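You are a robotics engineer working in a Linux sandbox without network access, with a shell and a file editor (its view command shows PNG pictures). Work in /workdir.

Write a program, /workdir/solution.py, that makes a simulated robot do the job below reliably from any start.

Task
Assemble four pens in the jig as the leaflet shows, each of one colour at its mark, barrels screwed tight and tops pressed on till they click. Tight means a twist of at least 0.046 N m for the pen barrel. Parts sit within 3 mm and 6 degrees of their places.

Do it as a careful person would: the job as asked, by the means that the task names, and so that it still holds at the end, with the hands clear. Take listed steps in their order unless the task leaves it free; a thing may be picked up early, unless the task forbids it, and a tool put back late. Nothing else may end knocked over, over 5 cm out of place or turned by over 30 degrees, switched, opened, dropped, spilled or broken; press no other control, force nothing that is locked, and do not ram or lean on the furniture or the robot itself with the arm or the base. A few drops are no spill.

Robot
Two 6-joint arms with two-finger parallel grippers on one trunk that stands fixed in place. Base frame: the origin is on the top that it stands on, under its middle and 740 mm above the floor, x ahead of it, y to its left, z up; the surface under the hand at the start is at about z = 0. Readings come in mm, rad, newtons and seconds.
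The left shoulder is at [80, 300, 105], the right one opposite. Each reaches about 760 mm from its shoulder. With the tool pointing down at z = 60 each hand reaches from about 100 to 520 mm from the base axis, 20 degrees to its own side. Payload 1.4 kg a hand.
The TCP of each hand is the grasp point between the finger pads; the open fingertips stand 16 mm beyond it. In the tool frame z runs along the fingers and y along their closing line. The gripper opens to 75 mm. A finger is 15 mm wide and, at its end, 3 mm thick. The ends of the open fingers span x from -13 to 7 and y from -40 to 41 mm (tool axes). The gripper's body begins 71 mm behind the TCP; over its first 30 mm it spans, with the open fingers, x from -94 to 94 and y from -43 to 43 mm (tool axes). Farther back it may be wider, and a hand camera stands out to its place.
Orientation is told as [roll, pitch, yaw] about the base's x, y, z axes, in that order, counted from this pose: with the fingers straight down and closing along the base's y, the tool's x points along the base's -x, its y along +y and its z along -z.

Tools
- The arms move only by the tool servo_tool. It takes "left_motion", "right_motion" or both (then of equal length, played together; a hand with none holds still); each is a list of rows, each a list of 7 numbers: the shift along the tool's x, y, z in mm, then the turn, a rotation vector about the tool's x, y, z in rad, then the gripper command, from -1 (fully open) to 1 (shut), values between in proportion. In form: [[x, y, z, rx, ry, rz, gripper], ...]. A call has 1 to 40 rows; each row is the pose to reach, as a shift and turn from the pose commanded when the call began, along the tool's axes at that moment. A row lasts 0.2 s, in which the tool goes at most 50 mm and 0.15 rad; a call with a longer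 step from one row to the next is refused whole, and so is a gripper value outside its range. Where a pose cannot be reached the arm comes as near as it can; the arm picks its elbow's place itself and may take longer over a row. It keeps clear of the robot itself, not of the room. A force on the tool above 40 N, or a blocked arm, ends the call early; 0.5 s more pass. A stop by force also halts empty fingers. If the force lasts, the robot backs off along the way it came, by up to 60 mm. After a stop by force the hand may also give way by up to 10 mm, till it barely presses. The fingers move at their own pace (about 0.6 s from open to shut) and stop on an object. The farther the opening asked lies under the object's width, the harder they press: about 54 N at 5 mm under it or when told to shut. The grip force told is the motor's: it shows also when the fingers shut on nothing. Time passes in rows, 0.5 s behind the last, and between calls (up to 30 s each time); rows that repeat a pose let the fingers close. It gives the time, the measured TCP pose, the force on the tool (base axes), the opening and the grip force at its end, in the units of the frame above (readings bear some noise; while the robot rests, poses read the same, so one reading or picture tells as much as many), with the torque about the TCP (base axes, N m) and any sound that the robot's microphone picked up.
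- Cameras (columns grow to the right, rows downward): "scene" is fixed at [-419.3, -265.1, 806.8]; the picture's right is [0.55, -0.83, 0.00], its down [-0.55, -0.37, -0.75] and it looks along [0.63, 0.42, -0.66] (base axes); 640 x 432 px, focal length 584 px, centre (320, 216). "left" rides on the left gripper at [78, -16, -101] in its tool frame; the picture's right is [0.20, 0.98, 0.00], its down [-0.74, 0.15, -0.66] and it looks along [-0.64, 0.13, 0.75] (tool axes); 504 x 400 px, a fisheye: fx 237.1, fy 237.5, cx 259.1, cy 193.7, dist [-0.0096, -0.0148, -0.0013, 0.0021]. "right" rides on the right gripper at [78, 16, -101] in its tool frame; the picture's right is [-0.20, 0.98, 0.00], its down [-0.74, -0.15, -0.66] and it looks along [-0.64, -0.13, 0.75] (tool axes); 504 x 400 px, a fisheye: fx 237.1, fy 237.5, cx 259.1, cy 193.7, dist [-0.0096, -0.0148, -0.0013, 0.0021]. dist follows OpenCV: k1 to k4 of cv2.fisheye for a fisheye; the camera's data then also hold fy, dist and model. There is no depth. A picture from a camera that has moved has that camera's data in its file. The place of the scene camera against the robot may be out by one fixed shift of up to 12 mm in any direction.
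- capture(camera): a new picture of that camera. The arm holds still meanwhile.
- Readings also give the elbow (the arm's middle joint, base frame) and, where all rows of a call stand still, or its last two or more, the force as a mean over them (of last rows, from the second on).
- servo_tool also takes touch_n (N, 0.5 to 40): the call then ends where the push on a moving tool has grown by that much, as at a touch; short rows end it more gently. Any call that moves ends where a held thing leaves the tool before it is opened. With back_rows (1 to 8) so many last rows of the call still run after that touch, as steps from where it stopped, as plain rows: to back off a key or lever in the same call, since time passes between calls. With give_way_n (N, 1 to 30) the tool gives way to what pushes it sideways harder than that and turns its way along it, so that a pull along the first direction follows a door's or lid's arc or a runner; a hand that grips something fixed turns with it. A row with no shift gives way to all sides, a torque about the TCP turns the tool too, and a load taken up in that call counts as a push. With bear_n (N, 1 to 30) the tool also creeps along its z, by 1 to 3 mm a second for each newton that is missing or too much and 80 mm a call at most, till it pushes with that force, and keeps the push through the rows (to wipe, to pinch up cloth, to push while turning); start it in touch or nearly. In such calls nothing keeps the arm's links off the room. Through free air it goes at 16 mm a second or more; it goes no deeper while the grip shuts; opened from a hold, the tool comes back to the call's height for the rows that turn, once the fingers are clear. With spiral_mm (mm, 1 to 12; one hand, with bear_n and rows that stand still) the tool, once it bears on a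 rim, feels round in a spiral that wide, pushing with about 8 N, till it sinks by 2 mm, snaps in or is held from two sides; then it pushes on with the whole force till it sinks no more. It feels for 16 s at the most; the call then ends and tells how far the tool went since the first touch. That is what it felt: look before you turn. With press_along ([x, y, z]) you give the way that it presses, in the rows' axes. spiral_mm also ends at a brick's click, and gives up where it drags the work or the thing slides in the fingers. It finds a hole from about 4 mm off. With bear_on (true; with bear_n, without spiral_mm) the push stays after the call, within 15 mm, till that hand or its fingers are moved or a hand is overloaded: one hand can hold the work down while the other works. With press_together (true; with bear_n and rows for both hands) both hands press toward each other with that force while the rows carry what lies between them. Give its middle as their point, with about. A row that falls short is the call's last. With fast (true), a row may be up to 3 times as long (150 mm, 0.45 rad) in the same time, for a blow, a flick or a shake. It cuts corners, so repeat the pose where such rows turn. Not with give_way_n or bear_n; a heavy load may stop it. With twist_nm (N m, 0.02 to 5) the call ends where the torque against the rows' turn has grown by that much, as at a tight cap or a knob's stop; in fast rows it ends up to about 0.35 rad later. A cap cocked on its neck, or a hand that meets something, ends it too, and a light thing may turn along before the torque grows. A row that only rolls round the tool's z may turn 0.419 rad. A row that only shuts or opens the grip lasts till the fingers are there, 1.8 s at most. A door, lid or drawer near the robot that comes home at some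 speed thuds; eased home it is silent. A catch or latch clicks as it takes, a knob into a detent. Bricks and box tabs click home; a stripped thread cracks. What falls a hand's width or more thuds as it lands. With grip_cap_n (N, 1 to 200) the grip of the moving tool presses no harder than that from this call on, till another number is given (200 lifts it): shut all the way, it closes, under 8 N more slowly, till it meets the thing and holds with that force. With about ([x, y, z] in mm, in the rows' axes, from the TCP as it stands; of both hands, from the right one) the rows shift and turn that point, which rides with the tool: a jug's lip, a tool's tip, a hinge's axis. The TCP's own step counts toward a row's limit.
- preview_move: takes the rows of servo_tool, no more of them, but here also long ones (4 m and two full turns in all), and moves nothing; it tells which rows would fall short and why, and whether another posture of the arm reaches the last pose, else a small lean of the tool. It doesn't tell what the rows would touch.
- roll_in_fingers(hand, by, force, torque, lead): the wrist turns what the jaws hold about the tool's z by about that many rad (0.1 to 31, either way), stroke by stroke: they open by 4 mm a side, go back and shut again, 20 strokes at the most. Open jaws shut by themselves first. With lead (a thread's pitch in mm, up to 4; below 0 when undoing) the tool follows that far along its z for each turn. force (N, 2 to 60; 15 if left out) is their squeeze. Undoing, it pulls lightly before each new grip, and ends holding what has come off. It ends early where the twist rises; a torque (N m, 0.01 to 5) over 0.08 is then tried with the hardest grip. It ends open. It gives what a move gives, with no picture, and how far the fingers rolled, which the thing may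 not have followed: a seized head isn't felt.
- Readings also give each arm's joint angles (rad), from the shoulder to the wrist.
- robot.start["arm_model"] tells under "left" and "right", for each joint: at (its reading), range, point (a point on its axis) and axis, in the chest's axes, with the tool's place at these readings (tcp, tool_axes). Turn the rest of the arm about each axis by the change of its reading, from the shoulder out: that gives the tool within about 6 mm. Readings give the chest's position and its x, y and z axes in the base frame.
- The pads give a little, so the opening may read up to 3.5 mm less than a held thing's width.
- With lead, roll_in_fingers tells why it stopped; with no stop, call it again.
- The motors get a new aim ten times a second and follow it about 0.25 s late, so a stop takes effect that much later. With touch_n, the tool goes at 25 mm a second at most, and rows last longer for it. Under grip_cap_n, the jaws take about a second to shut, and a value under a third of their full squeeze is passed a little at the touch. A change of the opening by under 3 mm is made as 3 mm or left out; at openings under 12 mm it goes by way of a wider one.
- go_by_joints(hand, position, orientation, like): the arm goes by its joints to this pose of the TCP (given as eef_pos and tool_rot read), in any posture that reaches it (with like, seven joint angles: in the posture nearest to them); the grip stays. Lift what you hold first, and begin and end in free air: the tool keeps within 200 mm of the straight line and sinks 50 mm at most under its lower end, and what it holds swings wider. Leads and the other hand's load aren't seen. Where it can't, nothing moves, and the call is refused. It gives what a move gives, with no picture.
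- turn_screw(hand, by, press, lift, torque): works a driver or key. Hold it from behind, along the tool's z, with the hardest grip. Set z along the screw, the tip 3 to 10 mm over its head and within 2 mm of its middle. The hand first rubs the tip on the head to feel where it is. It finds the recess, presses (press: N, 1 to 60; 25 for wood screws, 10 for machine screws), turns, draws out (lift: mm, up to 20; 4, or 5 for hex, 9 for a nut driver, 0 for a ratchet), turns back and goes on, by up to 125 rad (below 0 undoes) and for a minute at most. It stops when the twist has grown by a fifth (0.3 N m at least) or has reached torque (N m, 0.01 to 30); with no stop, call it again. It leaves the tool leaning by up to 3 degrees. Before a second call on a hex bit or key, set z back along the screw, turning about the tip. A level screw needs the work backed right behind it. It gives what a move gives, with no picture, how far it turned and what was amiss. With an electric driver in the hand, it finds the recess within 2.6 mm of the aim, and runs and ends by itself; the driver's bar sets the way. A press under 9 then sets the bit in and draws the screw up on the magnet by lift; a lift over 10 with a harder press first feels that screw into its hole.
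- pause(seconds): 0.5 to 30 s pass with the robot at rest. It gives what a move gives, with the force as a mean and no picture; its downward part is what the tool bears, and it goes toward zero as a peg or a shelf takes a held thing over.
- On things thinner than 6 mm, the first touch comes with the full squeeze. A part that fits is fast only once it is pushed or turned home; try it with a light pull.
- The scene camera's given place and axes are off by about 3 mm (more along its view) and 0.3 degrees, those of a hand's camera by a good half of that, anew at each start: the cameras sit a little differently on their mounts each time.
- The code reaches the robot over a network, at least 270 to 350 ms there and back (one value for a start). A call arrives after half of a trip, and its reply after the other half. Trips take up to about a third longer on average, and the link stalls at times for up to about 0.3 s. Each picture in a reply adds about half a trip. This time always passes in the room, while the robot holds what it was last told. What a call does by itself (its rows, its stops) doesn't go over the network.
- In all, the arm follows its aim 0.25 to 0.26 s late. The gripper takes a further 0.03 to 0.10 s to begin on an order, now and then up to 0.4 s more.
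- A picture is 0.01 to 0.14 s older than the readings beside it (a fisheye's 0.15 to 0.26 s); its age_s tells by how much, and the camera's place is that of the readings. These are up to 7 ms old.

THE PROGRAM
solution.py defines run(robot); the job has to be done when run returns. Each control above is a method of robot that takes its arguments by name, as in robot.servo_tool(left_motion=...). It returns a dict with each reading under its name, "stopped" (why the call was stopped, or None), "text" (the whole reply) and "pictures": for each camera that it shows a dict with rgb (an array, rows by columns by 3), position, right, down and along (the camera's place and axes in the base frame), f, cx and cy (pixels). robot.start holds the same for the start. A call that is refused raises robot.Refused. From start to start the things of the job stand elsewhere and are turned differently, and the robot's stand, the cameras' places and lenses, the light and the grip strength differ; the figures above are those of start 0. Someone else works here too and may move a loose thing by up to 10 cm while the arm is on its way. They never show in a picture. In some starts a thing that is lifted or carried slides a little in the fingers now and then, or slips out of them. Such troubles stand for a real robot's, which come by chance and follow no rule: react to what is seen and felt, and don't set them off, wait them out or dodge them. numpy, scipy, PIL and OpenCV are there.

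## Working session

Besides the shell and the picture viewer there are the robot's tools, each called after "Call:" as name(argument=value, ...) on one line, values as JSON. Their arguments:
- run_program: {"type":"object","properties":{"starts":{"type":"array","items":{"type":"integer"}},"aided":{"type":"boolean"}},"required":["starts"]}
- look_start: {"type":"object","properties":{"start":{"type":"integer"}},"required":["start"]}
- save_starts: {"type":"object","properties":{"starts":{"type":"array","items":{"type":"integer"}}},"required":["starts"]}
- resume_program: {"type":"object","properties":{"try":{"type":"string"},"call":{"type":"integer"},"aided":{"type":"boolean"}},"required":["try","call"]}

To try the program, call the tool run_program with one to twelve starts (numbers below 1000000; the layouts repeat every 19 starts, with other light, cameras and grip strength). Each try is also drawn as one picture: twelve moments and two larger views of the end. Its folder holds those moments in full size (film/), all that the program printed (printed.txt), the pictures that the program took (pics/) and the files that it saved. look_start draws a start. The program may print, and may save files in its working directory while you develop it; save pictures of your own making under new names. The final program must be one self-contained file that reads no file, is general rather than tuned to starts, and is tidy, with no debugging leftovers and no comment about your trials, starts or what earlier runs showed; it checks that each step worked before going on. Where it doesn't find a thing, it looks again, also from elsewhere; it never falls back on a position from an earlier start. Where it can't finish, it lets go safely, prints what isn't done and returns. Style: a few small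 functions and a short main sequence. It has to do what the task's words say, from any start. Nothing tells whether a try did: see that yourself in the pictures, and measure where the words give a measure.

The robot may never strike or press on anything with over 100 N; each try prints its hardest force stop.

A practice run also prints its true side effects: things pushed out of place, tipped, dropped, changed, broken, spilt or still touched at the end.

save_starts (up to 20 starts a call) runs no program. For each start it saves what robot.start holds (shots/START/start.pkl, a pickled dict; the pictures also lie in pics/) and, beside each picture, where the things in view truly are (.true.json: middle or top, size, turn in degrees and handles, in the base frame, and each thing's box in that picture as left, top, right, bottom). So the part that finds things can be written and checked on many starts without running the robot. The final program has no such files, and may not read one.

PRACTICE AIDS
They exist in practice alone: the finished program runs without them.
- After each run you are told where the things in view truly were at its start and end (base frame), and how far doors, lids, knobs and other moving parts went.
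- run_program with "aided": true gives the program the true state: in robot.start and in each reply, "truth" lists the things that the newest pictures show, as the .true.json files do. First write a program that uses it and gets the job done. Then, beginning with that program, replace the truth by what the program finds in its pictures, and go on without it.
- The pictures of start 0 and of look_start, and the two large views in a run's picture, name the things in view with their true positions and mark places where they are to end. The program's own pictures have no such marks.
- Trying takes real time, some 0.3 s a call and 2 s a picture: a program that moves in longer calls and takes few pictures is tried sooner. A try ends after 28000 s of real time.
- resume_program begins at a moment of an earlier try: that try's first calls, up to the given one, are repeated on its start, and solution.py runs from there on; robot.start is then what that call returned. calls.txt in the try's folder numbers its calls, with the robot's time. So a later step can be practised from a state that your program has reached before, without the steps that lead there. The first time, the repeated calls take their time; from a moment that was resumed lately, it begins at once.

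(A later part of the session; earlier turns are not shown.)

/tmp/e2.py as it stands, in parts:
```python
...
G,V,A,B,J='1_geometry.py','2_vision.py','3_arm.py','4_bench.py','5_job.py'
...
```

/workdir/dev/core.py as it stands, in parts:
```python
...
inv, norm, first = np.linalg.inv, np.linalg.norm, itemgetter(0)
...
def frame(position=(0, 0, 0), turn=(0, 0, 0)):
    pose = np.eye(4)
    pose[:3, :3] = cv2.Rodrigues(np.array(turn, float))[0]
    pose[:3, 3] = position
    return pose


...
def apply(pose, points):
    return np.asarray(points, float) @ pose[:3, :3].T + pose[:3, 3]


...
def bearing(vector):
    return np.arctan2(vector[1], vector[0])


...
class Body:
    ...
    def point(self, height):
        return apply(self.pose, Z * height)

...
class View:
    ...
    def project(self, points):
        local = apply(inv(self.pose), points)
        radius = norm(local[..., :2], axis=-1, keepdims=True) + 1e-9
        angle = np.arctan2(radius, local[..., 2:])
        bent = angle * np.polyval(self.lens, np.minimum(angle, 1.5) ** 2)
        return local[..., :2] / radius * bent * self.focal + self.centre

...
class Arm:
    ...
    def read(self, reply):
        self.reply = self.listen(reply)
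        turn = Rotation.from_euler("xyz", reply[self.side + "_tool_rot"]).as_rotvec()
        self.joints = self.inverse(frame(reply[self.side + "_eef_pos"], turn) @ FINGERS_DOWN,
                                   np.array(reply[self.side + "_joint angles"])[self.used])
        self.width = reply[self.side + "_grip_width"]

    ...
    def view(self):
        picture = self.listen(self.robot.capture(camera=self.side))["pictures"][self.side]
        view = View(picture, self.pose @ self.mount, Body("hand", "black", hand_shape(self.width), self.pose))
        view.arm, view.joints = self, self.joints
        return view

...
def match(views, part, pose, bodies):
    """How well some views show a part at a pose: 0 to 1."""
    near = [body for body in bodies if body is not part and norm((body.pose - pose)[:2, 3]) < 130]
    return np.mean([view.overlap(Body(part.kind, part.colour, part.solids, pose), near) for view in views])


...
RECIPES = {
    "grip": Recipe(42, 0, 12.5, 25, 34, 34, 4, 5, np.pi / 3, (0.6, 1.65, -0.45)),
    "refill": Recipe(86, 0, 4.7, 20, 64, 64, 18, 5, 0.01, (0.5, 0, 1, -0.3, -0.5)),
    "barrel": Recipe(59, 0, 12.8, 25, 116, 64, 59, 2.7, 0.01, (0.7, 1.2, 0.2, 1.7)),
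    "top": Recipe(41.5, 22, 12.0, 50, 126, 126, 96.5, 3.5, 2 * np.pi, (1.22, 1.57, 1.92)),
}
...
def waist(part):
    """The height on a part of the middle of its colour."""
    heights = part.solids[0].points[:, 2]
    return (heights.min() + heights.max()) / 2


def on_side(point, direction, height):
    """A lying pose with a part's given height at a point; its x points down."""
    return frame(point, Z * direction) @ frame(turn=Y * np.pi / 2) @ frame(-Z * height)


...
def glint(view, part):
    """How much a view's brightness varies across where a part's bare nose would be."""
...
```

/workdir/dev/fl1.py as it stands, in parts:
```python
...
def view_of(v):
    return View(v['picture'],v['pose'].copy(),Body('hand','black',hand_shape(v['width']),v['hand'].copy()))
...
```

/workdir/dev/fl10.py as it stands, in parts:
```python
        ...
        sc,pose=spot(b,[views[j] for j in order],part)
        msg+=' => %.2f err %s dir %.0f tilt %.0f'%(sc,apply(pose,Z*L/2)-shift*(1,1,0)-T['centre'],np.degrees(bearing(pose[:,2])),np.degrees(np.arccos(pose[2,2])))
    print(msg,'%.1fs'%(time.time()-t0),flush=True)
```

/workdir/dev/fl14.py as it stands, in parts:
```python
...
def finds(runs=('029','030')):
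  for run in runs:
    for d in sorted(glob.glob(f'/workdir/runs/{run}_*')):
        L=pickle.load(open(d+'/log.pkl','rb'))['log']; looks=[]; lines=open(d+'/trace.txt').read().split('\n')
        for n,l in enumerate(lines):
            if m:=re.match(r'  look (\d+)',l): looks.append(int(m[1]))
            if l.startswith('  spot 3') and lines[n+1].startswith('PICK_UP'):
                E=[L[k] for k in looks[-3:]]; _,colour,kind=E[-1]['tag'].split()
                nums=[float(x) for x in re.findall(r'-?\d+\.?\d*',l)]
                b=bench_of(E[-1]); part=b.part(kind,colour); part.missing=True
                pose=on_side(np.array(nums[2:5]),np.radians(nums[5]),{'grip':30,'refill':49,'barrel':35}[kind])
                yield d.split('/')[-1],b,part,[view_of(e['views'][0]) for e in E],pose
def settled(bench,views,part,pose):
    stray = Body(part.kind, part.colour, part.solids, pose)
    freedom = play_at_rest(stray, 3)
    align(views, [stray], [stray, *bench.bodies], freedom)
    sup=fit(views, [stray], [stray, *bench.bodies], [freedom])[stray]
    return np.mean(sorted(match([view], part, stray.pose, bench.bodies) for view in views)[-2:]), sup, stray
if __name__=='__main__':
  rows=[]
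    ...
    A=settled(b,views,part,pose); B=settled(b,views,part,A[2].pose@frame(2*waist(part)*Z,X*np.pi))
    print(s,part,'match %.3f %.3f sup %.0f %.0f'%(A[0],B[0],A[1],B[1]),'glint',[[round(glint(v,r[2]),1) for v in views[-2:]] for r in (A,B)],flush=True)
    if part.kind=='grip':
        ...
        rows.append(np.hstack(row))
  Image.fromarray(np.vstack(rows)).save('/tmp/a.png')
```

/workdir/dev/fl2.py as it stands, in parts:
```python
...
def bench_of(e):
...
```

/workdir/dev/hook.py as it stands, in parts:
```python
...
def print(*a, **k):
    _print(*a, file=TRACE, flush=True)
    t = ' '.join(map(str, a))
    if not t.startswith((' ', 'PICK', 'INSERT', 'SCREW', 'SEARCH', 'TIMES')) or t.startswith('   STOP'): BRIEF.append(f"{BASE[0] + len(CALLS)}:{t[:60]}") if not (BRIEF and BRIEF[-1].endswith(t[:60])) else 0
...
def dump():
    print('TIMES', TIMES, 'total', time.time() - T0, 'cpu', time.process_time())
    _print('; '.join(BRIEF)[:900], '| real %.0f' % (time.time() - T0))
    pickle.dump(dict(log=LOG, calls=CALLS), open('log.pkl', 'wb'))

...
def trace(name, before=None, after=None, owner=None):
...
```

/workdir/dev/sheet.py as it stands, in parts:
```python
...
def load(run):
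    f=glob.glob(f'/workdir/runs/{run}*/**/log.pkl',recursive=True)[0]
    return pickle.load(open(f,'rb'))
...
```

```bash
cd /workdir; for s in 13 16; do n=$(grep -n "cannot reach that far" runs/035_start$s/trace.txt | head -1 | cut -d: -f1); sed -n "$((n-9)),$((n+8))p" runs/035_start$s/trace.txt | grep -v "settle\|truth left\|truth right" | cut -c1-250; echo; done; n=$(grep -n "STOP" runs/035_start1/trace.txt | head -1 | cut -d: -f1); sed -n "$((n-14)),$((n+3))p" runs/035_start1/trace.txt | grep -v "settle\|truth left\|truth right" | cut -c1-250
```

```text
  look 88 call 337 sup 59/216 miss [ 0.41 -0.92  0.56] foot 3.0 lean [0. 0.] off [12.  9.  7. 11. 59. 17.] sock  TRUE ([355.0, -110.0, 38.0], -90.0, 0, [3.0, 73.0])
  look 89 call 339 sup 60/214 miss [ 0.98 -0.9   0.87] foot 3.0 lean [0. 0.] off [11.  8.  8. 11. 60. 17.] sock  TRUE ([355.0, -110.0, 38.0], -90.0, 0, [3.0, 73.0])
  look 90 call 341 sup 60/222 miss [-0.79 -0.06 -1.11] foot 3.0 lean [0. 0.] off [11.  7. 10.  9. 60. 18.] sock  TRUE ([355.0, -110.0, 38.0], -90.0, 0, [3.0, 73.0])
    grip (0, 25) 12.7 26.5
    lift 36 [ 356.89 -112.9    99.22] [ 0.48 -0.45  8.46] [-6.3, 9.9, -5.6]
    grip (26,) 25.8 0.0
blue barrel: the left arm cannot reach that far
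  truth scene [('pen barrel', [363.0, -65.0, 7.0], 71.0, 90), ('pen barrel', [255.0, -110.0, 38.0], -90.0, 0), ('pen barrel', [305.0, -110.0, 38.0], -90.0, 0), ('pen barrel', [205.0, -110.0, 38.0], -90.0, 0)]
SEARCH blue barrel call 351 robot 956.1 real 685
  look 92 call 353 sup 0/224 miss [-10.71  -3.44  37.28] foot 49.4 lean [-0.01  0.02] off [  9.  -2.  -1.   1.   3. -40.] sock  TRUE ([305.0, -110.0, 38.0], -90.0, 0, [3.0, 73.0])
  spot 1 0.96 [362.5 -64.7   4.8] dir 162 tilt 88
  look 93 call 356 sup 0/399 miss [ 30.22 -82.46  28.71] foot 49.4 lean [-0.01  0.02] off [  5.   6.  -4.   3.  -2. -44.] sock  TRUE ([305.0, -110.0, 38.0], -90.0, 0, [3.0, 73.0])
  look 94 call 359 sup 0/255 miss [ -6.09 -20.18  35.56] foot 49.4 lean [-0.01  0.02] off [  5.   3.  -3.   1.  -1. -41.] sock  TRUE ([305.0, -110.0, 38.0], -90.0, 0, [3.0, 73.0])

  look 34 call 124 sup 64/565 miss [ 0.73  0.84 -0.1 ] foot 3.0 lean [-0.02 -0.01] off [-14.   5.   1.  27.  -0. -39.] sock  TRUE ([354.0, 214.0, 52.0], -90.0, 1, [3.0, 101.0])
  look 35 call 126 sup 64/563 miss [1.04 0.4  0.88] foot 3.0 lean [-0.02 -0.01] off [-12.   7.  -1.  28.  -0. -40.] sock  TRUE ([354.0, 214.0, 52.0], -90.0, 1, [3.0, 101.0])
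  look 36 call 128 sup 64/568 miss [-1.15 -0.36 -0.91] foot 3.0 lean [-0.02 -0.01] off [-11.   7.  -1.  28.   2. -38.] sock  TRUE ([354.0, 214.0, 52.0], -90.0, 1, [3.0, 101.0])
    grip (0, 20) 4.7 22.8
    lift 36 [354.66 216.75 117.74] [ 2.29 -0.14 -0.37] [0.8, 0.4, -2.1]
    grip (26,) 25.7 0.1
black refill: the left arm cannot reach that far
  truth scene [('ink refill', [304.0, 214.0, 52.0], -90.0, 1), ('ink refill', [404.0, 214.0, 52.0], -90.0, 1), ('ink refill', [254.0, 214.0, 52.0], -90.0, 1), ('ink refill', [321.0, -93.0, 3.0], -177.0, 90)]
SEARCH black refill call 139 robot 379.9 real 384
  look 38 call 141 sup 0/817 miss [  0.12   2.54 -36.33] foot 79.2 lean [ 0.01 -0.  ] off [  6.   6.  -6.  -5. -10. -14.] sock [-0.72  1.18] TRUE ([321.0, -93.0, 3.0], -177.0, 90, [-1.0, 6.0])
  spot 1 0.53 [ 353.2 -256.7    2.3] dir -179 tilt 90
  look 39 call 144 sup 0/462 miss [ 25.2  117.17 -35.03] foot 79.2 lean [ 0.01 -0.  ] off [  6.   7. -10.  -4. -17. -12.] sock [-0.72  1.18] TRUE ([321.0, -93.0, 3.0], -177.0, 90, [-1.0, 6.0])
  look 40 call 146 sup 0/313 miss [ 39.2  181.36 -34.12] foot 79.2 lean [ 0.01 -0.  ] off [  5.   3. -11.  -3. -24. -13.] sock [-0.72  1.18] TRUE ([321.0, -93.0, 3.0], -177.0, 90, [-1.0, 6.0])

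  look 21 call 85 sup 47/1113 miss [0.36 0.57 7.6 ] lean [ 0.01 -0.01] hold [ 0.18  0.16 -5.63] [-0.18  0.01] pen [0. 0.] foot 41.6 TRUE ([231.0, 48.0, 70.0], -167.0, 3, [40.0, 100.0])
  lower 25 got 25.3 off [-0.62 -0.25] F [0.7, -0.4, 1.0] w 13.3
  lower 18 got 17.5 off [-0.61 -0.44] F [-0.5, 2.3, -0.8] w 13.3
  lower 0 got 8.7 off [ 0.32 -1.3 ] F [-0.8, 1.5, 4.1] w 12.1
  lower 41 got 39.0 off [-0.5  -0.74] F [-0.5, -0.2, -2.0] w 13.4
  look 22 call 100 sup 41/1092 miss [-2.99  4.92  6.86] lean [ 0.05 -0.08] hold [ 1.63  0.09 -6.8 ] [-0.27  0.02] pen [0. 0.] foot 40.9 TRUE ([228.0, 51.0, 69.0], -128.0, 2, [39.0, 100.0])
  look 23 call 103 sup 42/1078 miss [-0.29  0.06  6.2 ] lean [0. 0.] hold [ 1.94 -0.01 -7.  ] [-0.28  0.02] pen [0. 0.] foot 40.2 TRUE ([229.0, 48.0, 69.0], -129.0, 4, [38.0, 99.0])
  lower 25 got 25.9 off [-0.47  0.01] F [-0.7, 1.3, -0.7] w 13.4
  lower 18 got 19.1 off [-0.62  0.79] F [-0.2, 0.9, 0.7] w 13.4
  lower 0 got 16.3 off [ 0.13 -0.97] F [-2.3, 4.0, 8.4] w 13.3
   STOP servo_tool stopped in row 28 (left hand): the held thing left the tool; the commanded pose is now the measured one
   TEXT 113 ['stopped in row 28 (left hand): the held thing left the tool; the commanded pose is now the measured one']
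red grip: the left arm did not get through: stopped in row 28 (left hand): the held thing left the tool; the commanded pose is now the measured one
  truth scene [('pen grip', [305.0, 205.0, 33.0], -90.0, 0), ('pen grip', [230.0, 49.0, 38.0], -150.0, 6), ('pen grip', [355.0, 205.0, 33.0], -70.0, 0), ('pen grip', [255.0, 205.0, 33.0], -60.0, 0)]
```

```bash
cd /workdir/dev; cat > fl16.py <<'E'
from fl14 import *
rows=[]
def finds2(runs):
  for run in runs:
    for d in sorted(glob.glob(f'/workdir/runs/{run}_*')):
        L=pickle.load(open(d+'/log.pkl','rb'))['log']; looks=[]; lines=open(d+'/trace.txt').read().split('\n')
        for n,l in enumerate(lines):
            if m:=re.match(r'  look (\d+)',l): looks.append(int(m[1]))
            if l.startswith('  spot 3') and 'refill' in L[looks[-1]]['tag']:
                nums=[float(x) for x in re.findall(r'-?\d+\.?\d*',l)]
                if nums[1]<0.55 or nums[6]<45: continue
                E=[L[k] for k in looks[-3:]]; _,colour,kind=E[-1]['tag'].split()
                b=bench_of(E[-1]); part=b.part(kind,colour); part.missing=True
                pose=on_side(np.array(nums[2:5]),np.radians(nums[5]),49)
                T=[t for e in E for t in (e['views'][0]['truth'] or []) if kind in t['name'] and t['tilt']>45]
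                yield d.split('/')[-1]+f' {looks[-1]}',b,part,[view_of(e['views'][0]) for e in E],pose,T
D=[]
for s,b,part,views,pose,T in finds2(('029','030','032','033','035')):
    A=settled(b,views,part,pose); B=settled(b,views,part,A[2].pose@frame(2*waist(part)*Z,X*np.pi))
    D.append((s,b,part,views,A,B))
    print(s,part,'match %.3f %.3f'%(A[0],B[0]),'glint',[[float(round(glint(v,r[2]),1)) for v in views] for r in (A,B)],flush=True)
    row=[]; part=A[2]; m=waist(part)
    for v in views:
        a=part.pose[:3,2]; side=np.cross(a,part.point(m)-v.pose[:3,3]); side/=norm(side)
        P=part.point(m)+np.arange(-85,85,0.4)[None,:,None]*a+np.arange(-8,8,0.4)[:,None,None]*side
        px=v.project(P).astype(np.float32)
        im=cv2.remap(v.picture['rgb'],px[...,0],px[...,1],cv2.INTER_CUBIC)
        if not row: cv2.putText(im,s,(2,10),0,0.4,(255,255,0))
        row.append(im)
    rows.append(np.hstack(row))
Image.fromarray(np.vstack(rows)).save('/tmp/a.png')
pickle.dump(D,open('/tmp/refills.pkl','wb'))
E
python3 fl16.py
```

```text
029_start0 28 red refill match 0.901 0.903 glint [[3.5999999046325684, 13.899999618530273, 4.800000190734863], [8.699999809265137, 5.5, 6.599999904632568]]
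029_start10 34 black refill match 0.731 0.712 glint [[15.300000190734863, 4.699999809265137, 5.300000190734863], [9.399999618530273, 14.300000190734863, 2.799999952316284]]
029_start12 37 black refill match 0.923 0.680 glint [[4.400000095367432, 5.900000095367432, 9.800000190734863], [4.599999904632568, 2.200000047683716, 35.29999923706055]]
029_start2 30 green refill match 0.950 0.952 glint [[7.900000095367432, 9.5, 6.300000190734863], [1.100000023841858, 0.6000000238418579, 0.8999999761581421]]
029_start4 39 black refill match 0.805 0.662 glint [[12.600000381469727, 3.200000047683716, 5.699999809265137], [4.300000190734863, 7.699999809265137, 12.699999809265137]]
029_start6 28 black refill match 0.612 0.546 glint [[1.2000000476837158, 1.7999999523162842, 1.7000000476837158], [9.699999809265137, 9.899999618530273, 10.0]]
030_start0 26 blue refill match 0.935 0.933 glint [[13.699999809265137, 9.0, 17.600000381469727], [1.100000023841858, 1.600000023841858, 0.8999999761581421]]
030_start10 41 black refill match 0.747 0.686 glint [[7.099999904632568, 4.5, 9.800000190734863], [9.800000190734863, 8.300000190734863, 12.300000190734863]]
030_start12 26 blue refill match 0.921 0.927 glint [[11.5, 14.0, 10.5], [0.6000000238418579, 0.800000011920929, 0.800000011920929]]
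030_start2 45 blue refill match 0.954 0.950 glint [[12.699999809265137, 13.0, 8.600000381469727], [0.699999988079071, 0.800000011920929, 0.8999999761581421]]
030_start4 21 red refill match 0.841 0.835 glint [[5.400000095367432, 14.300000190734863, 8.5], [2.4000000953674316, 3.5999999046325684, 2.9000000953674316]]
030_start6 30 black refill match 0.846 0.807 glint [[5.699999809265137, 3.799999952316284, 7.099999904632568], [1.399999976158142, 1.7000000476837158, 7.5]]
032_start508 3 red refill match 0.855 0.863 glint [[5.199999809265137, 4.099999904632568, 7.0], [1.899999976158142, 1.600000023841858, 1.2000000476837158]]
033_start13 26 red refill match 0.849 0.853 glint [[1.0, 1.5, 1.100000023841858], [8.399999618530273, 9.899999618530273, 8.5]]
033_start25 46 red refill match 0.832 0.833 glint [[9.300000190734863, 11.399999618530273, 12.399999618530273], [1.0, 0.8999999761581421, 0.8999999761581421]]
035_start13 47 red refill match 0.747 0.752 glint [[7.0, 3.700000047683716, 9.5], [1.100000023841858, 1.399999976158142, 1.0]]
035_start16 40 black refill match 0.785 0.768 glint [[30.0, 16.200000762939453, 14.800000190734863], [0.8999999761581421, 0.8999999761581421, 1.5]]
035_start16 51 black refill match 0.842 0.842 glint [[4.0, 11.399999618530273, 11.100000381469727], [22.299999237060547, 0.699999988079071, 0.800000011920929]]
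035_start16 65 black refill match 0.862 0.860 glint [[5.300000190734863, 7.099999904632568, 20.100000381469727], [1.399999976158142, 0.8999999761581421, 1.100000023841858]]
035_start17 19 blue refill match 0.931 0.922 glint [[11.300000190734863, 5.0, 9.399999618530273], [4.300000190734863, 0.5, 1.0]]
035_start17 27 blue refill match 0.933 0.954 glint [[12.699999809265137, 9.399999618530273, 15.0], [5.900000095367432, 0.6000000238418579, 0.4000000059604645]]
035_start22 24 black refill match 0.693 0.653 glint [[1.7999999523162842, 1.5, 3.299999952316284], [7.900000095367432, 4.800000190734863, 7.400000095367432]]
035_start25 21 blue refill match 0.889 0.895 glint [[11.800000190734863, 9.0, 15.800000190734863], [0.8999999761581421, 1.7999999523162842, 0.699999988079071]]
035_start25 29 blue refill match 0.952 0.955 glint [[10.199999809265137, 9.0, 6.300000190734863], [0.30000001192092896, 0.30000001192092896, 0.20000000298023224]]
035_start25 37 blue refill match 0.922 0.933 glint [[12.800000190734863, 6.5, 8.5], [0.30000001192092896, 0.30000001192092896, 0.30000001192092896]]
035_start25 45 blue refill match 0.931 0.935 glint [[13.800000190734863, 7.800000190734863, 6.400000095367432], [0.20000000298023224, 0.4000000059604645, 0.20000000298023224]]
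035_start25 56 blue refill match 0.929 0.935 glint [[7.099999904632568, 6.099999904632568, 6.800000190734863], [0.4000000059604645, 0.30000001192092896, 0.30000001192092896]]
035_start9 19 red refill match 0.922 0.919 glint [[11.300000190734863, 23.299999237060547, 11.0], [3.700000047683716, 8.699999809265137, 5.900000095367432]]
```

View /tmp/a.png

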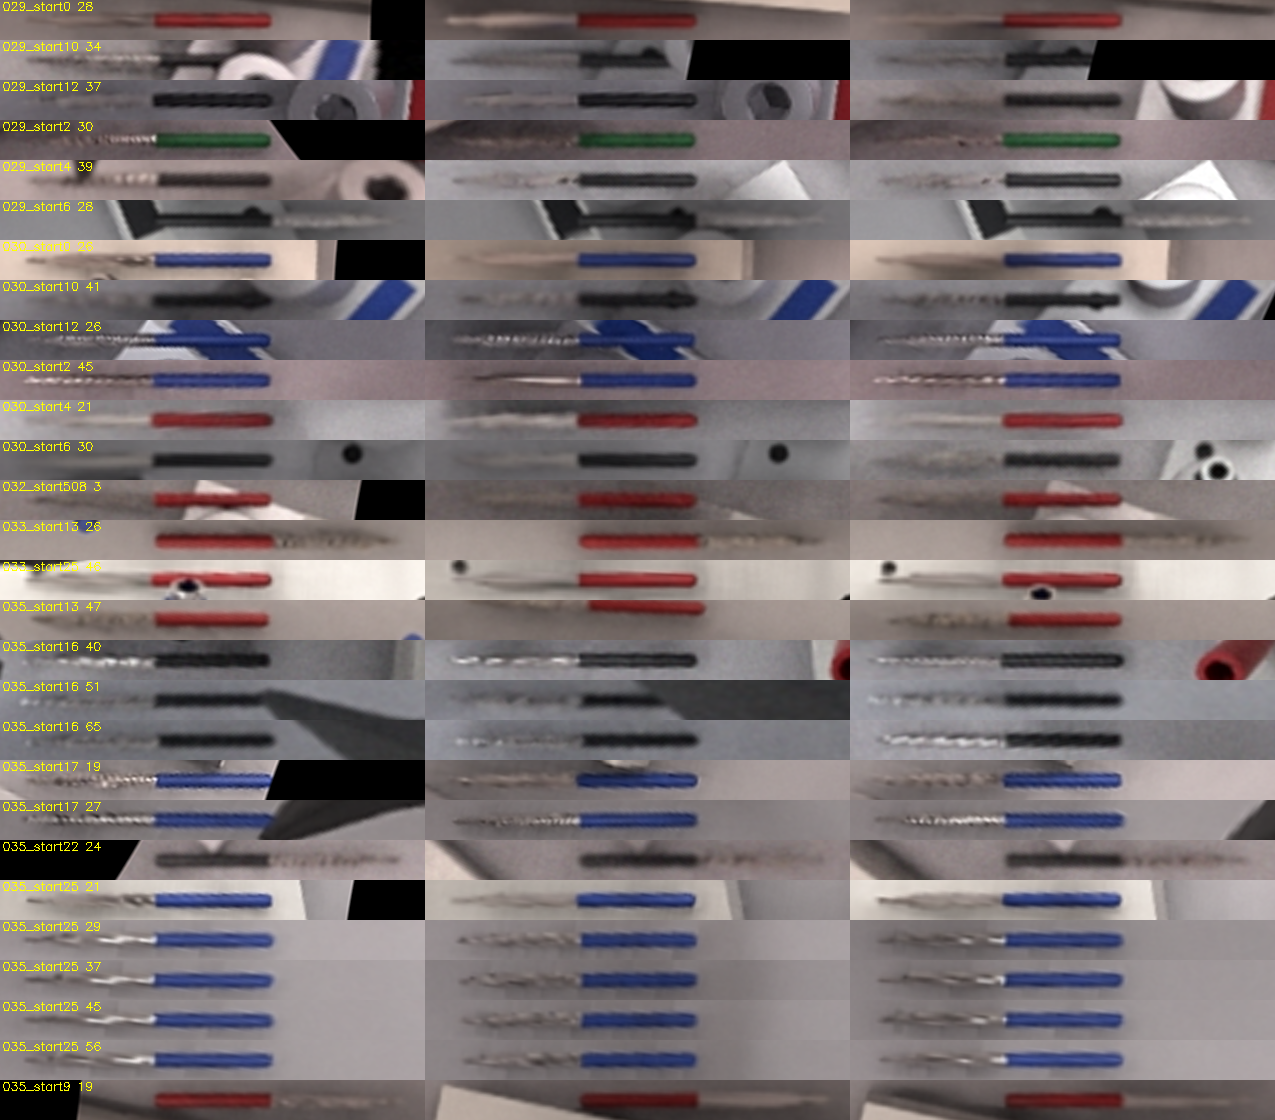

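```bash
cd /workdir; for s in 9 22; do n=$(grep -n "DROP.*refill" runs/035_start$s/trace.txt | head -1 | cut -d: -f1); sed -n "$((n+1)),$((n+48))p" runs/035_start$s/trace.txt | grep -v "settle\|truth \|grip (\|lift" | sed 's/off \[[^]]*\]//' | cut -c1-220; echo; done
```

```text
red refill: let fall
SEARCH red refill call 92 robot 248.9 real 266
  look 17 call 94 sup 0/708 miss [  7.75   1.6  -78.79] foot 123.5 lean [-0.08  0.06]  sock  TRUE ([282.0, 161.0, 3.0], -102.0, 90, [-1.0, 6.0])
  spot 1 0.92 [223.2 174.5   5. ] dir -11 tilt 90
  look 18 call 97 sup 0/671 miss [-55.41 -87.18 -79.31] foot 123.5 lean [-0.08  0.06]  sock  TRUE ([282.0, 161.0, 3.0], -102.0, 90, [-1.0, 6.0])
  look 19 call 99 sup 0/837 miss [-42.19 -15.   -79.51] foot 123.5 lean [-0.08  0.06]  sock  TRUE ([282.0, 161.0, 3.0], -102.0, 90, [-1.0, 6.0])
  spot 3 0.92 [223.8 174.8   3.5] dir -11 tilt 91
PICK_UP red refill call 99 robot None real 277
  GRAB left 57.0 [71.88  0.   62.72] [223.8 174.8   3.5] dir -11 tilt 91
  look 20 call 103 sup 35/435 miss [-13.84  -7.53  46.12] foot 4.6 lean [ 0.98 -0.19]  sock  TRUE ([282.0, 161.0, 3.0], -102.0, 90, [-1.0, 6.0])
  look 21 call 105 sup 29/380 miss [-5.62 -1.07 16.26] foot 4.5 lean [ 0.98 -0.18]  sock  TRUE ([282.0, 161.0, 3.0], -102.0, 90, [-1.0, 6.0])
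  look 22 call 107 sup 22/369 miss [-5.02 -2.96 14.07] foot 4.7 lean [ 0.98 -0.18]  sock  TRUE ([282.0, 161.0, 3.0], -102.0, 90, [-1.0, 6.0])
  held [68.63 -0.09 64.65] 4.3
INSERT red refill call 110 robot 293.7 real 296
  look 23 call 116 sup 85/1247 miss [-3.48  6.38  0.32] lean [-0.01 -0.01] hold [-4.1  -0.03 10.12] [-0.82 -0.  ] pen [-0.07 -0.36] foot 64.3 TRUE ([226.0, 53.0, 166.0], -126.0, 179, [117.0, 215.0])
  look 24 call 120 sup 61/1151 miss [-1.22 -1.29  5.15] lean [0.   0.01] hold [-3.51  0.   10.2 ] [-0.82  0.  ] pen [0.19 0.1 ] foot 69.1 TRUE ([230.0, 47.0, 171.0], -126.0, 180, [122.0, 221.0])
  look 25 call 125 sup 66/1160 miss [0.24 0.29 6.45] lean [-0.  0.] hold [-3.72  0.01 10.  ] [-0.82 -0.  ] pen [0.1  0.19] foot 70.4 TRUE ([231.0, 48.0, 173.0], -125.0, 179, [124.0, 222.0])
  lower 55 got 55.3  F [0.7, 0.8, 1.1] w 4.3
  lower 32 got 30.0  F [0.6, -0.4, 0.8] w 4.3
  lower 14 got 7.6  F [0.8, -1.6, -1.5] w 4.3
  look 26 call 132 sup 0/1131 miss [20.47 -6.97 24.18] foot 18.0 lean [-0.05 -0.07]  sock [-1.84 -2.58] TRUE ([230.0, 49.0, 67.0], -135.0, 177, [18.0, 116.0])
  match [0.01 0.01 0.01 0.01 0.01 0.01 0.01 0.01 0.01 0.01 0.   0.  ]
red refill: it does not sit right
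  look 28 call 141 sup 0/580 miss [  45.58 -229.64   72.72] foot 18.0 lean [0.01 0.01]  sock [0.64 0.28] TRUE ([230.0, 49.0, 67.0], -135.0, 177, [18.0, 116.0])
  match [0. 0. 0. 0. 0. 0. 0. 0. 0. 0. 0. 0.]
PICK red refill call 141 robot None real 356
  plan [('left', 5, -28), ('left', 5, 0), ('right', 12, 28), ('left', 5, -57), ('left', 5, 17), ('right', 12, 57), ('right', 21, 0), ('left', 5, 28)]

black refill: let fall
SEARCH black refill call 103 robot 283.6 real 307
  look 19 call 105 sup 0/429 miss [ 16.6    6.45 -87.85] foot 135.0 lean [-0.07  0.09]  sock  TRUE ([227.0, 118.0, 3.0], 49.0, 90, [-1.0, 6.0])
  spot 1 0.71 [186.2  46.8  82.3] dir -54 tilt 0
  look 20 call 108 sup 0/586 miss [-76.35   0.61 -91.35] foot 135.0 lean [-0.07  0.09]  sock  TRUE ([227.0, 118.0, 3.0], 49.0, 90, [-1.0, 6.0])
  look 21 call 111 sup 0/491 miss [-31.11  60.47 -86.78] foot 135.0 lean [-0.07  0.09]  sock  TRUE ([227.0, 118.0, 3.0], 49.0, 90, [-1.0, 6.0])
  spot 3 0.52 [231.2 118.5   3. ] dir 140 tilt 89
  look 22 call 114 sup 0/475 miss [ -3.16 -66.49 -87.89] foot 135.0 lean [-0.07  0.09]  sock  TRUE ([227.0, 118.0, 3.0], 49.0, 90, [-1.0, 6.0])
  spot 1 0.57 [191.2 109.3  82. ] dir -2 tilt 1
  look 23 call 116 sup 0/743 miss [-104.09  -63.04  -90.93] foot 135.0 lean [-0.07  0.09]  sock  TRUE ([227.0, 118.0, 3.0], 49.0, 90, [-1.0, 6.0])
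  look 24 call 119 sup 0/571 miss [-67.77   3.62 -88.81] foot 135.0 lean [-0.07  0.09]  sock  TRUE ([227.0, 118.0, 3.0], 49.0, 90, [-1.0, 6.0])
  spot 3 0.69 [190.  152.8   3.6] dir -40 tilt 91
PICK_UP black refill call 119 robot None real 328
  GRAB left 57.0 [71.88  0.   62.72] [190.  152.8   3.6] dir -40 tilt 91
  look 25 call 123 sup 56/574 miss [-5.7   3.87 53.18] foot 5.3 lean [ 0.77 -0.64]  sock  TRUE ([227.0, 118.0, 3.0], 49.0, 90, [-1.0, 6.0])
  look 26 call 125 sup 57/392 miss [ 4.08  1.25 22.31] foot 5.7 lean [ 0.77 -0.64]  sock  TRUE ([227.0, 118.0, 3.0], 49.0, 90, [-1.0, 6.0])
  look 27 call 127 sup 50/410 miss [-6.07 -0.52 14.5 ] foot 5.2 lean [ 0.77 -0.64]  sock  TRUE ([227.0, 118.0, 3.0], 49.0, 90, [-1.0, 6.0])
  held [70.58 -0.19 61.76] 5.0
INSERT black refill call 130 robot 346.0 real 347
  look 28 call 136 sup 62/1003 miss [-2.33  9.72  0.17] lean [-0.01 -0.04] hold [-1.47 -0.01  8.53] [-0.84  0.  ] pen [-0.26  0.18] foot 64.2 TRUE ([177.0, -58.0, 166.0], 121.0, 178, [117.0, 215.0])
  look 29 call 139 sup 67/1033 miss [-0.64  1.07  3.35] lean [0.   0.01] hold [-1.93  0.06  8.63] [-0.84  0.  ] pen [-0.11  0.38] foot 67.3 TRUE ([180.0, -63.0, 170.0], 122.0, 180, [121.0, 219.0])
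  lower 55 got 54.9  F [0.7, -0.1, -0.1] w 5.0
  lower 32 got 32.4  F [0.2, 1.1, -0.8] w 5.0
  lower 14 got 6.8  F [0.2, 1.5, -3.4] w 5.0
  look 30 call 146 sup 10/941 miss [-80.05 199.27  65.2 ] foot 18.0 lean [0.07 0.  ]  sock [2.55 0.15] TRUE ([181.0, -62.0, 67.0], 127.0, 177, [18.0, 116.0])
  match [0.   0.   0.   0.   0.   0.   0.   0.   0.01 0.02 0.04 0.04]
black refill: it does not sit right
  look 32 call 155 sup 0/433 miss [ 69.49 216.91  61.73] foot 18.0 lean [-0.  0.]  sock [-0.  0.] TRUE ([181.0, -62.0, 67.0], 127.0, 177, [18.0, 116.0])
  match [0. 0. 0. 0. 0. 0. 0. 0. 0. 0. 0. 0.]
PICK black refill call 155 robot None real 389
  plan [('right', 8, 28), ('right', 12, 0), ('right', 8, 57), ('left', 12, -28), ('left', 12, -57), ('left', 26, 0), ('right', 14, -17)]
```

```bash
cd /workdir/dev; cat > fl17.py <<'E'
from fl14 import *
import os
def finds2(runs):
  for run in runs:
    for d in sorted(glob.glob(f'/workdir/runs/{run}_*')):
        L=pickle.load(open(d+'/log.pkl','rb'))['log']; looks=[]; lines=open(d+'/trace.txt').read().split('\n')
        for n,l in enumerate(lines):
            if m:=re.match(r'  look (\d+)',l): looks.append(int(m[1]))
            if l.startswith('  spot 3') and L[looks[-1]]['tag'].split()[-1] in ('refill','barrel'):
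                nums=[float(x) for x in re.findall(r'-?\d+\.?\d*',l)]
                if nums[1]<0.55 or nums[6]<60: continue
                E=[L[k] for k in looks[-3:]]; _,colour,kind=E[-1]['tag'].split()
                b=bench_of(E[-1]); part=b.part(kind,colour); part.missing=True
                pose=on_side(np.array(nums[2:5]),np.radians(nums[5]),49 if kind=='refill' else 35)
                T=[t for e in E for t in (e['views'][0]['truth'] or []) if kind in t['name'] and t['tilt']>45]
                yield d.split('/')[-1]+f' {looks[-1]}',b,part,[view_of(e['views'][0]) for e in E],pose,T
if not os.path.exists('/tmp/lying.pkl'):
    D=[]
    for s,b,part,views,pose,T in finds2(('029','030','032','033','035')):
        A=settled(b,views,part,pose); B=settled(b,views,part,A[2].pose@frame(2*waist(part)*Z,X*np.pi))
        D.append((s,b,part,views,A,B,T))
    pickle.dump(D,open('/tmp/lying.pkl','wb'))
D=pickle.load(open('/tmp/lying.pkl','rb'))
def ridge(view, part):
    across = np.cross(part.pose[:3, 2], part.point(0) - view.pose[:3, 3])
    nose_length, radius = part.solids[0].points[:, 2].min(), RECIPES[part.kind].width / 2 + 2.5
    points = apply(part.pose, np.outer(np.linspace(0.25, 0.85, 15) * nose_length, Z))
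    pixels = view.project(points[:, None] + np.outer(np.linspace(-radius, radius, 13), across / norm(across)))
    ink = map_coordinates(view.ink, pixels.T[::-1], order=1, mode="nearest")
    flanks = ink[[0, -1]]
    return np.median(ink.max(0) - flanks.max(0) + flanks.min(0) - ink.min(0))
if __name__=='__main__':
  rows=[]
  for s,b,part,views,A,B,T in D:
    g=[np.mean([glint(v,r[2]) for v in views[-2:]]) for r in (A,B)]
    r=[[round(float(ridge(v,r[2]))) for v in views] for r in (A,B)]
    print(s,part,'yaw',T and T[0]['yaw'],'dir %.0f'%np.degrees(bearing(A[2].pose[:,2])),'glint %.1f %.1f'%tuple(g),'ridge',r,'A' if np.median(r[0])>np.median(r[1]) else 'B')
    if part.kind=='barrel':
      row=[]; part=A[2]; m=waist(part)
      for v in views:
        a=part.pose[:3,2]; side=np.cross(a,part.point(m)-v.pose[:3,3]); side/=norm(side)
        P=part.point(m)+np.arange(-50,50,0.3)[None,:,None]*a+np.arange(-12,12,0.3)[:,None,None]*side
        px=v.project(P).astype(np.float32)
        im=cv2.remap(v.picture['rgb'],px[...,0],px[...,1],cv2.INTER_CUBIC)
        if not row: cv2.putText(im,s,(2,10),0,0.4,(255,255,0))
        row.append(im)
      rows.append(np.hstack(row))
  Image.fromarray(np.vstack(rows)).save('/tmp/a.png')
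E
python3 fl17.py
```

```text
029_start0 28 red refill yaw 85.0 dir 174 glint 9.3 6.0 ridge [[9, 44, 8], [0, 1, 0]] A
029_start10 34 black refill yaw -124.0 dir 147 glint 5.0 8.6 ridge [[10, 15, 14], [2, 3, 8]] A
029_start12 37 black refill yaw -98.0 dir 171 glint 7.9 18.7 ridge [[10, 13, 8], [0, 4, 2]] A
029_start12 66 green barrel yaw -115.0 dir 153 glint 18.1 16.4 ridge [[15, 41, 27], [17, 20, 17]] A
029_start2 30 green refill yaw 111.0 dir -159 glint 7.9 0.8 ridge [[6, 6, 3], [2, 1, 1]] A
029_start2 57 green barrel yaw -122.0 dir -33 glint 12.7 9.4 ridge [[25, 19, 27], [54, 35, 14]] B
029_start4 39 black refill yaw 31.0 dir 123 glint 4.5 10.2 ridge [[26, 17, 16], [1, 10, 12]] A
029_start6 28 black refill yaw -67.0 dir 19 glint 1.7 9.9 ridge [[0, 1, 0], [36, 27, 32]] B
029_start6 59 green barrel yaw -106.0 dir -19 glint 15.7 13.5 ridge [[27, 23, 17], [27, 42, 28]] B
030_start0 26 blue refill yaw -92.0 dir 177 glint 13.3 1.3 ridge [[24, 14, 1], [3, 0, 0]] A
030_start0 61 red barrel yaw 81.0 dir -10 glint 25.9 15.9 ridge [[41, 61, 45], [77, 57, 40]] B
030_start10 41 black refill yaw -131.0 dir 140 glint 7.1 10.3 ridge [[1, 10, 15], [7, 5, 14]] A
030_start10 62 black barrel yaw -104.0 dir 52 glint 13.8 7.9 ridge [[0, 1, 0], [9, 26, 7]] B
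030_start12 26 blue refill yaw 140.0 dir -131 glint 12.3 0.8 ridge [[28, 35, 26], [1, 1, 1]] A
030_start2 45 blue refill yaw 170.0 dir -100 glint 10.8 0.9 ridge [[34, 53, 32], [1, 2, 1]] A
030_start2 59 blue barrel yaw -180.0 dir -12 glint 17.2 12.1 ridge [[50, 0, 4], [26, 30, 17]] B
030_start4 21 red refill yaw -92.0 dir 179 glint 11.4 3.2 ridge [[11, 28, 14], [0, 0, 0]] A
030_start6 30 black refill yaw -108.0 dir 159 glint 5.5 4.6 ridge [[9, 4, 4], [3, 3, 3]] A
030_start6 52 black barrel yaw 98.0 dir -175 glint 12.5 5.5 ridge [[31, 31, 15], [7, 10, 10]] A
032_start508 3 red refill yaw [] dir 161 glint 5.6 1.4 ridge [[15, 6, 4], [2, 3, 2]] A
033_start13 26 red refill yaw 94.0 dir 4 glint 1.3 9.2 ridge [[0, 0, 0], [15, 7, 7]] B
033_start13 114 blue barrel yaw [] dir 66 glint 16.4 12.2 ridge [[12, 5, 8], [5, 0, 99]] A
033_start13 134 blue barrel yaw [] dir 66 glint 18.2 12.5 ridge [[15, 7, 10], [3, 0, 94]] A
033_start13 154 blue barrel yaw [] dir 66 glint 18.7 12.5 ridge [[13, 13, 8], [4, 0, 97]] A
033_start13 159 blue barrel yaw [] dir 54 glint 4.7 7.8 ridge [[5, 2, 4], [17, 9, 21]] B
033_start13 164 blue barrel yaw [] dir -134 glint 5.7 15.0 ridge [[0, 1, 0], [14, 9, 13]] B
033_start13 177 blue barrel yaw [] dir 65 glint 13.6 13.5 ridge [[11, 3, 5], [0, 0, 98]] A
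033_start15 34 black barrel yaw -64.0 dir 1 glint 32.5 25.7 ridge [[33, 41, 53], [21, 25, 35]] A
033_start25 46 red refill yaw -75.0 dir -168 glint 11.9 0.9 ridge [[32, 27, 25], [1, 0, 1]] A
033_start3 26 red barrel yaw [] dir -174 glint 33.6 23.8 ridge [[86, 36, 95], [84, 106, 84]] A
033_start3 31 red barrel yaw [] dir -175 glint 27.5 23.6 ridge [[2, 52, 79], [98, 95, 68]] B
033_start3 36 red barrel yaw [] dir -175 glint 11.5 29.2 ridge [[4, 20, 32], [101, 106, 64]] B
033_start3 41 red barrel yaw [] dir -176 glint 42.0 25.4 ridge [[76, 67, 119], [118, 118, 111]] B
033_start3 46 red barrel yaw [] dir -176 glint 20.6 22.0 ridge [[20, 39, 64], [88, 102, 55]] B
033_start31 53 black barrel yaw -90.0 dir 178 glint 27.1 4.3 ridge [[41, 49, 76], [5, 2, 0]] A
033_start5 29 red barrel yaw -76.0 dir 13 glint 34.9 18.7 ridge [[27, 24, 10], [27, 60, 69]] B
035_start13 47 red refill yaw -90.0 dir 179 glint 6.6 1.2 ridge [[19, 0, 9], [0, 0, 0]] A
035_start13 94 blue barrel yaw 71.0 dir 161 glint 14.0 3.9 ridge [[15, 28, 14], [5, 14, 6]] A
035_start13 101 blue barrel yaw -162.0 dir -73 glint 13.6 6.8 ridge [[56, 46, 21], [40, 36, 10]] A
035_start13 109 blue barrel yaw -19.0 dir 72 glint 25.8 3.7 ridge [[56, 71, 68], [26, 0, 13]] A
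035_start16 40 black refill yaw -177.0 dir -87 glint 15.5 1.2 ridge [[40, 10, 4], [2, 1, 1]] A
035_start16 51 black refill yaw -161.0 dir -69 glint 11.3 0.7 ridge [[15, 13, 23], [1, 1, 1]] A
035_start16 65 black refill yaw -157.0 dir -66 glint 13.6 1.0 ridge [[13, 10, 37], [0, 1, 2]] A
035_start17 19 blue refill yaw -118.0 dir 153 glint 7.2 0.7 ridge [[31, 4, 8], [2, 0, 0]] A
035_start17 27 blue refill yaw 161.0 dir 69 glint 12.2 0.5 ridge [[39, 12, 30], [1, 0, 1]] A
035_start22 24 black refill yaw 49.0 dir -40 glint 2.4 6.1 ridge [[3, 2, 1], [26, 11, 28]] B
035_start25 21 blue refill yaw 100.0 dir -173 glint 12.4 1.3 ridge [[22, 23, 15], [0, 0, 1]] A
035_start25 29 blue refill yaw -16.0 dir 68 glint 7.6 0.2 ridge [[33, 19, 17], [1, 1, 0]] A
035_start25 37 blue refill yaw -15.0 dir 69 glint 7.5 0.3 ridge [[35, 15, 21], [0, 0, 1]] A
035_start25 45 blue refill yaw -14.0 dir 69 glint 7.1 0.3 ridge [[39, 19, 20], [0, 0, 0]] A
035_start25 56 blue refill yaw -14.0 dir 70 glint 6.4 0.3 ridge [[28, 18, 18], [0, 0, 0]] A
035_start25 76 blue barrel yaw -167.0 dir -80 glint 26.2 11.4 ridge [[18, 49, 35], [57, 58, 32]] B
035_start25 84 blue barrel yaw -16.0 dir 72 glint 19.4 4.5 ridge [[45, 57, 35], [25, 3, 19]] A
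035_start5 27 red barrel yaw -63.0 dir 26 glint 15.8 13.6 ridge [[27, 24, 21], [52, 29, 60]] B
035_start5 34 red barrel yaw -17.0 dir -110 glint 12.4 3.2 ridge [[51, 29, 49], [23, 8, 19]] A
035_start5 42 red barrel yaw 20.0 dir -71 glint 11.1 13.1 ridge [[23, 17, 32], [74, 71, 29]] B
035_start9 19 red refill yaw -102.0 dir -11 glint 17.2 7.3 ridge [[24, 8, 22], [3, 19, 19]] A
035_start9 94 black barrel yaw [] dir -177 glint 24.4 25.8 ridge [[26, 29, 15], [36, 35, 33]] B
```

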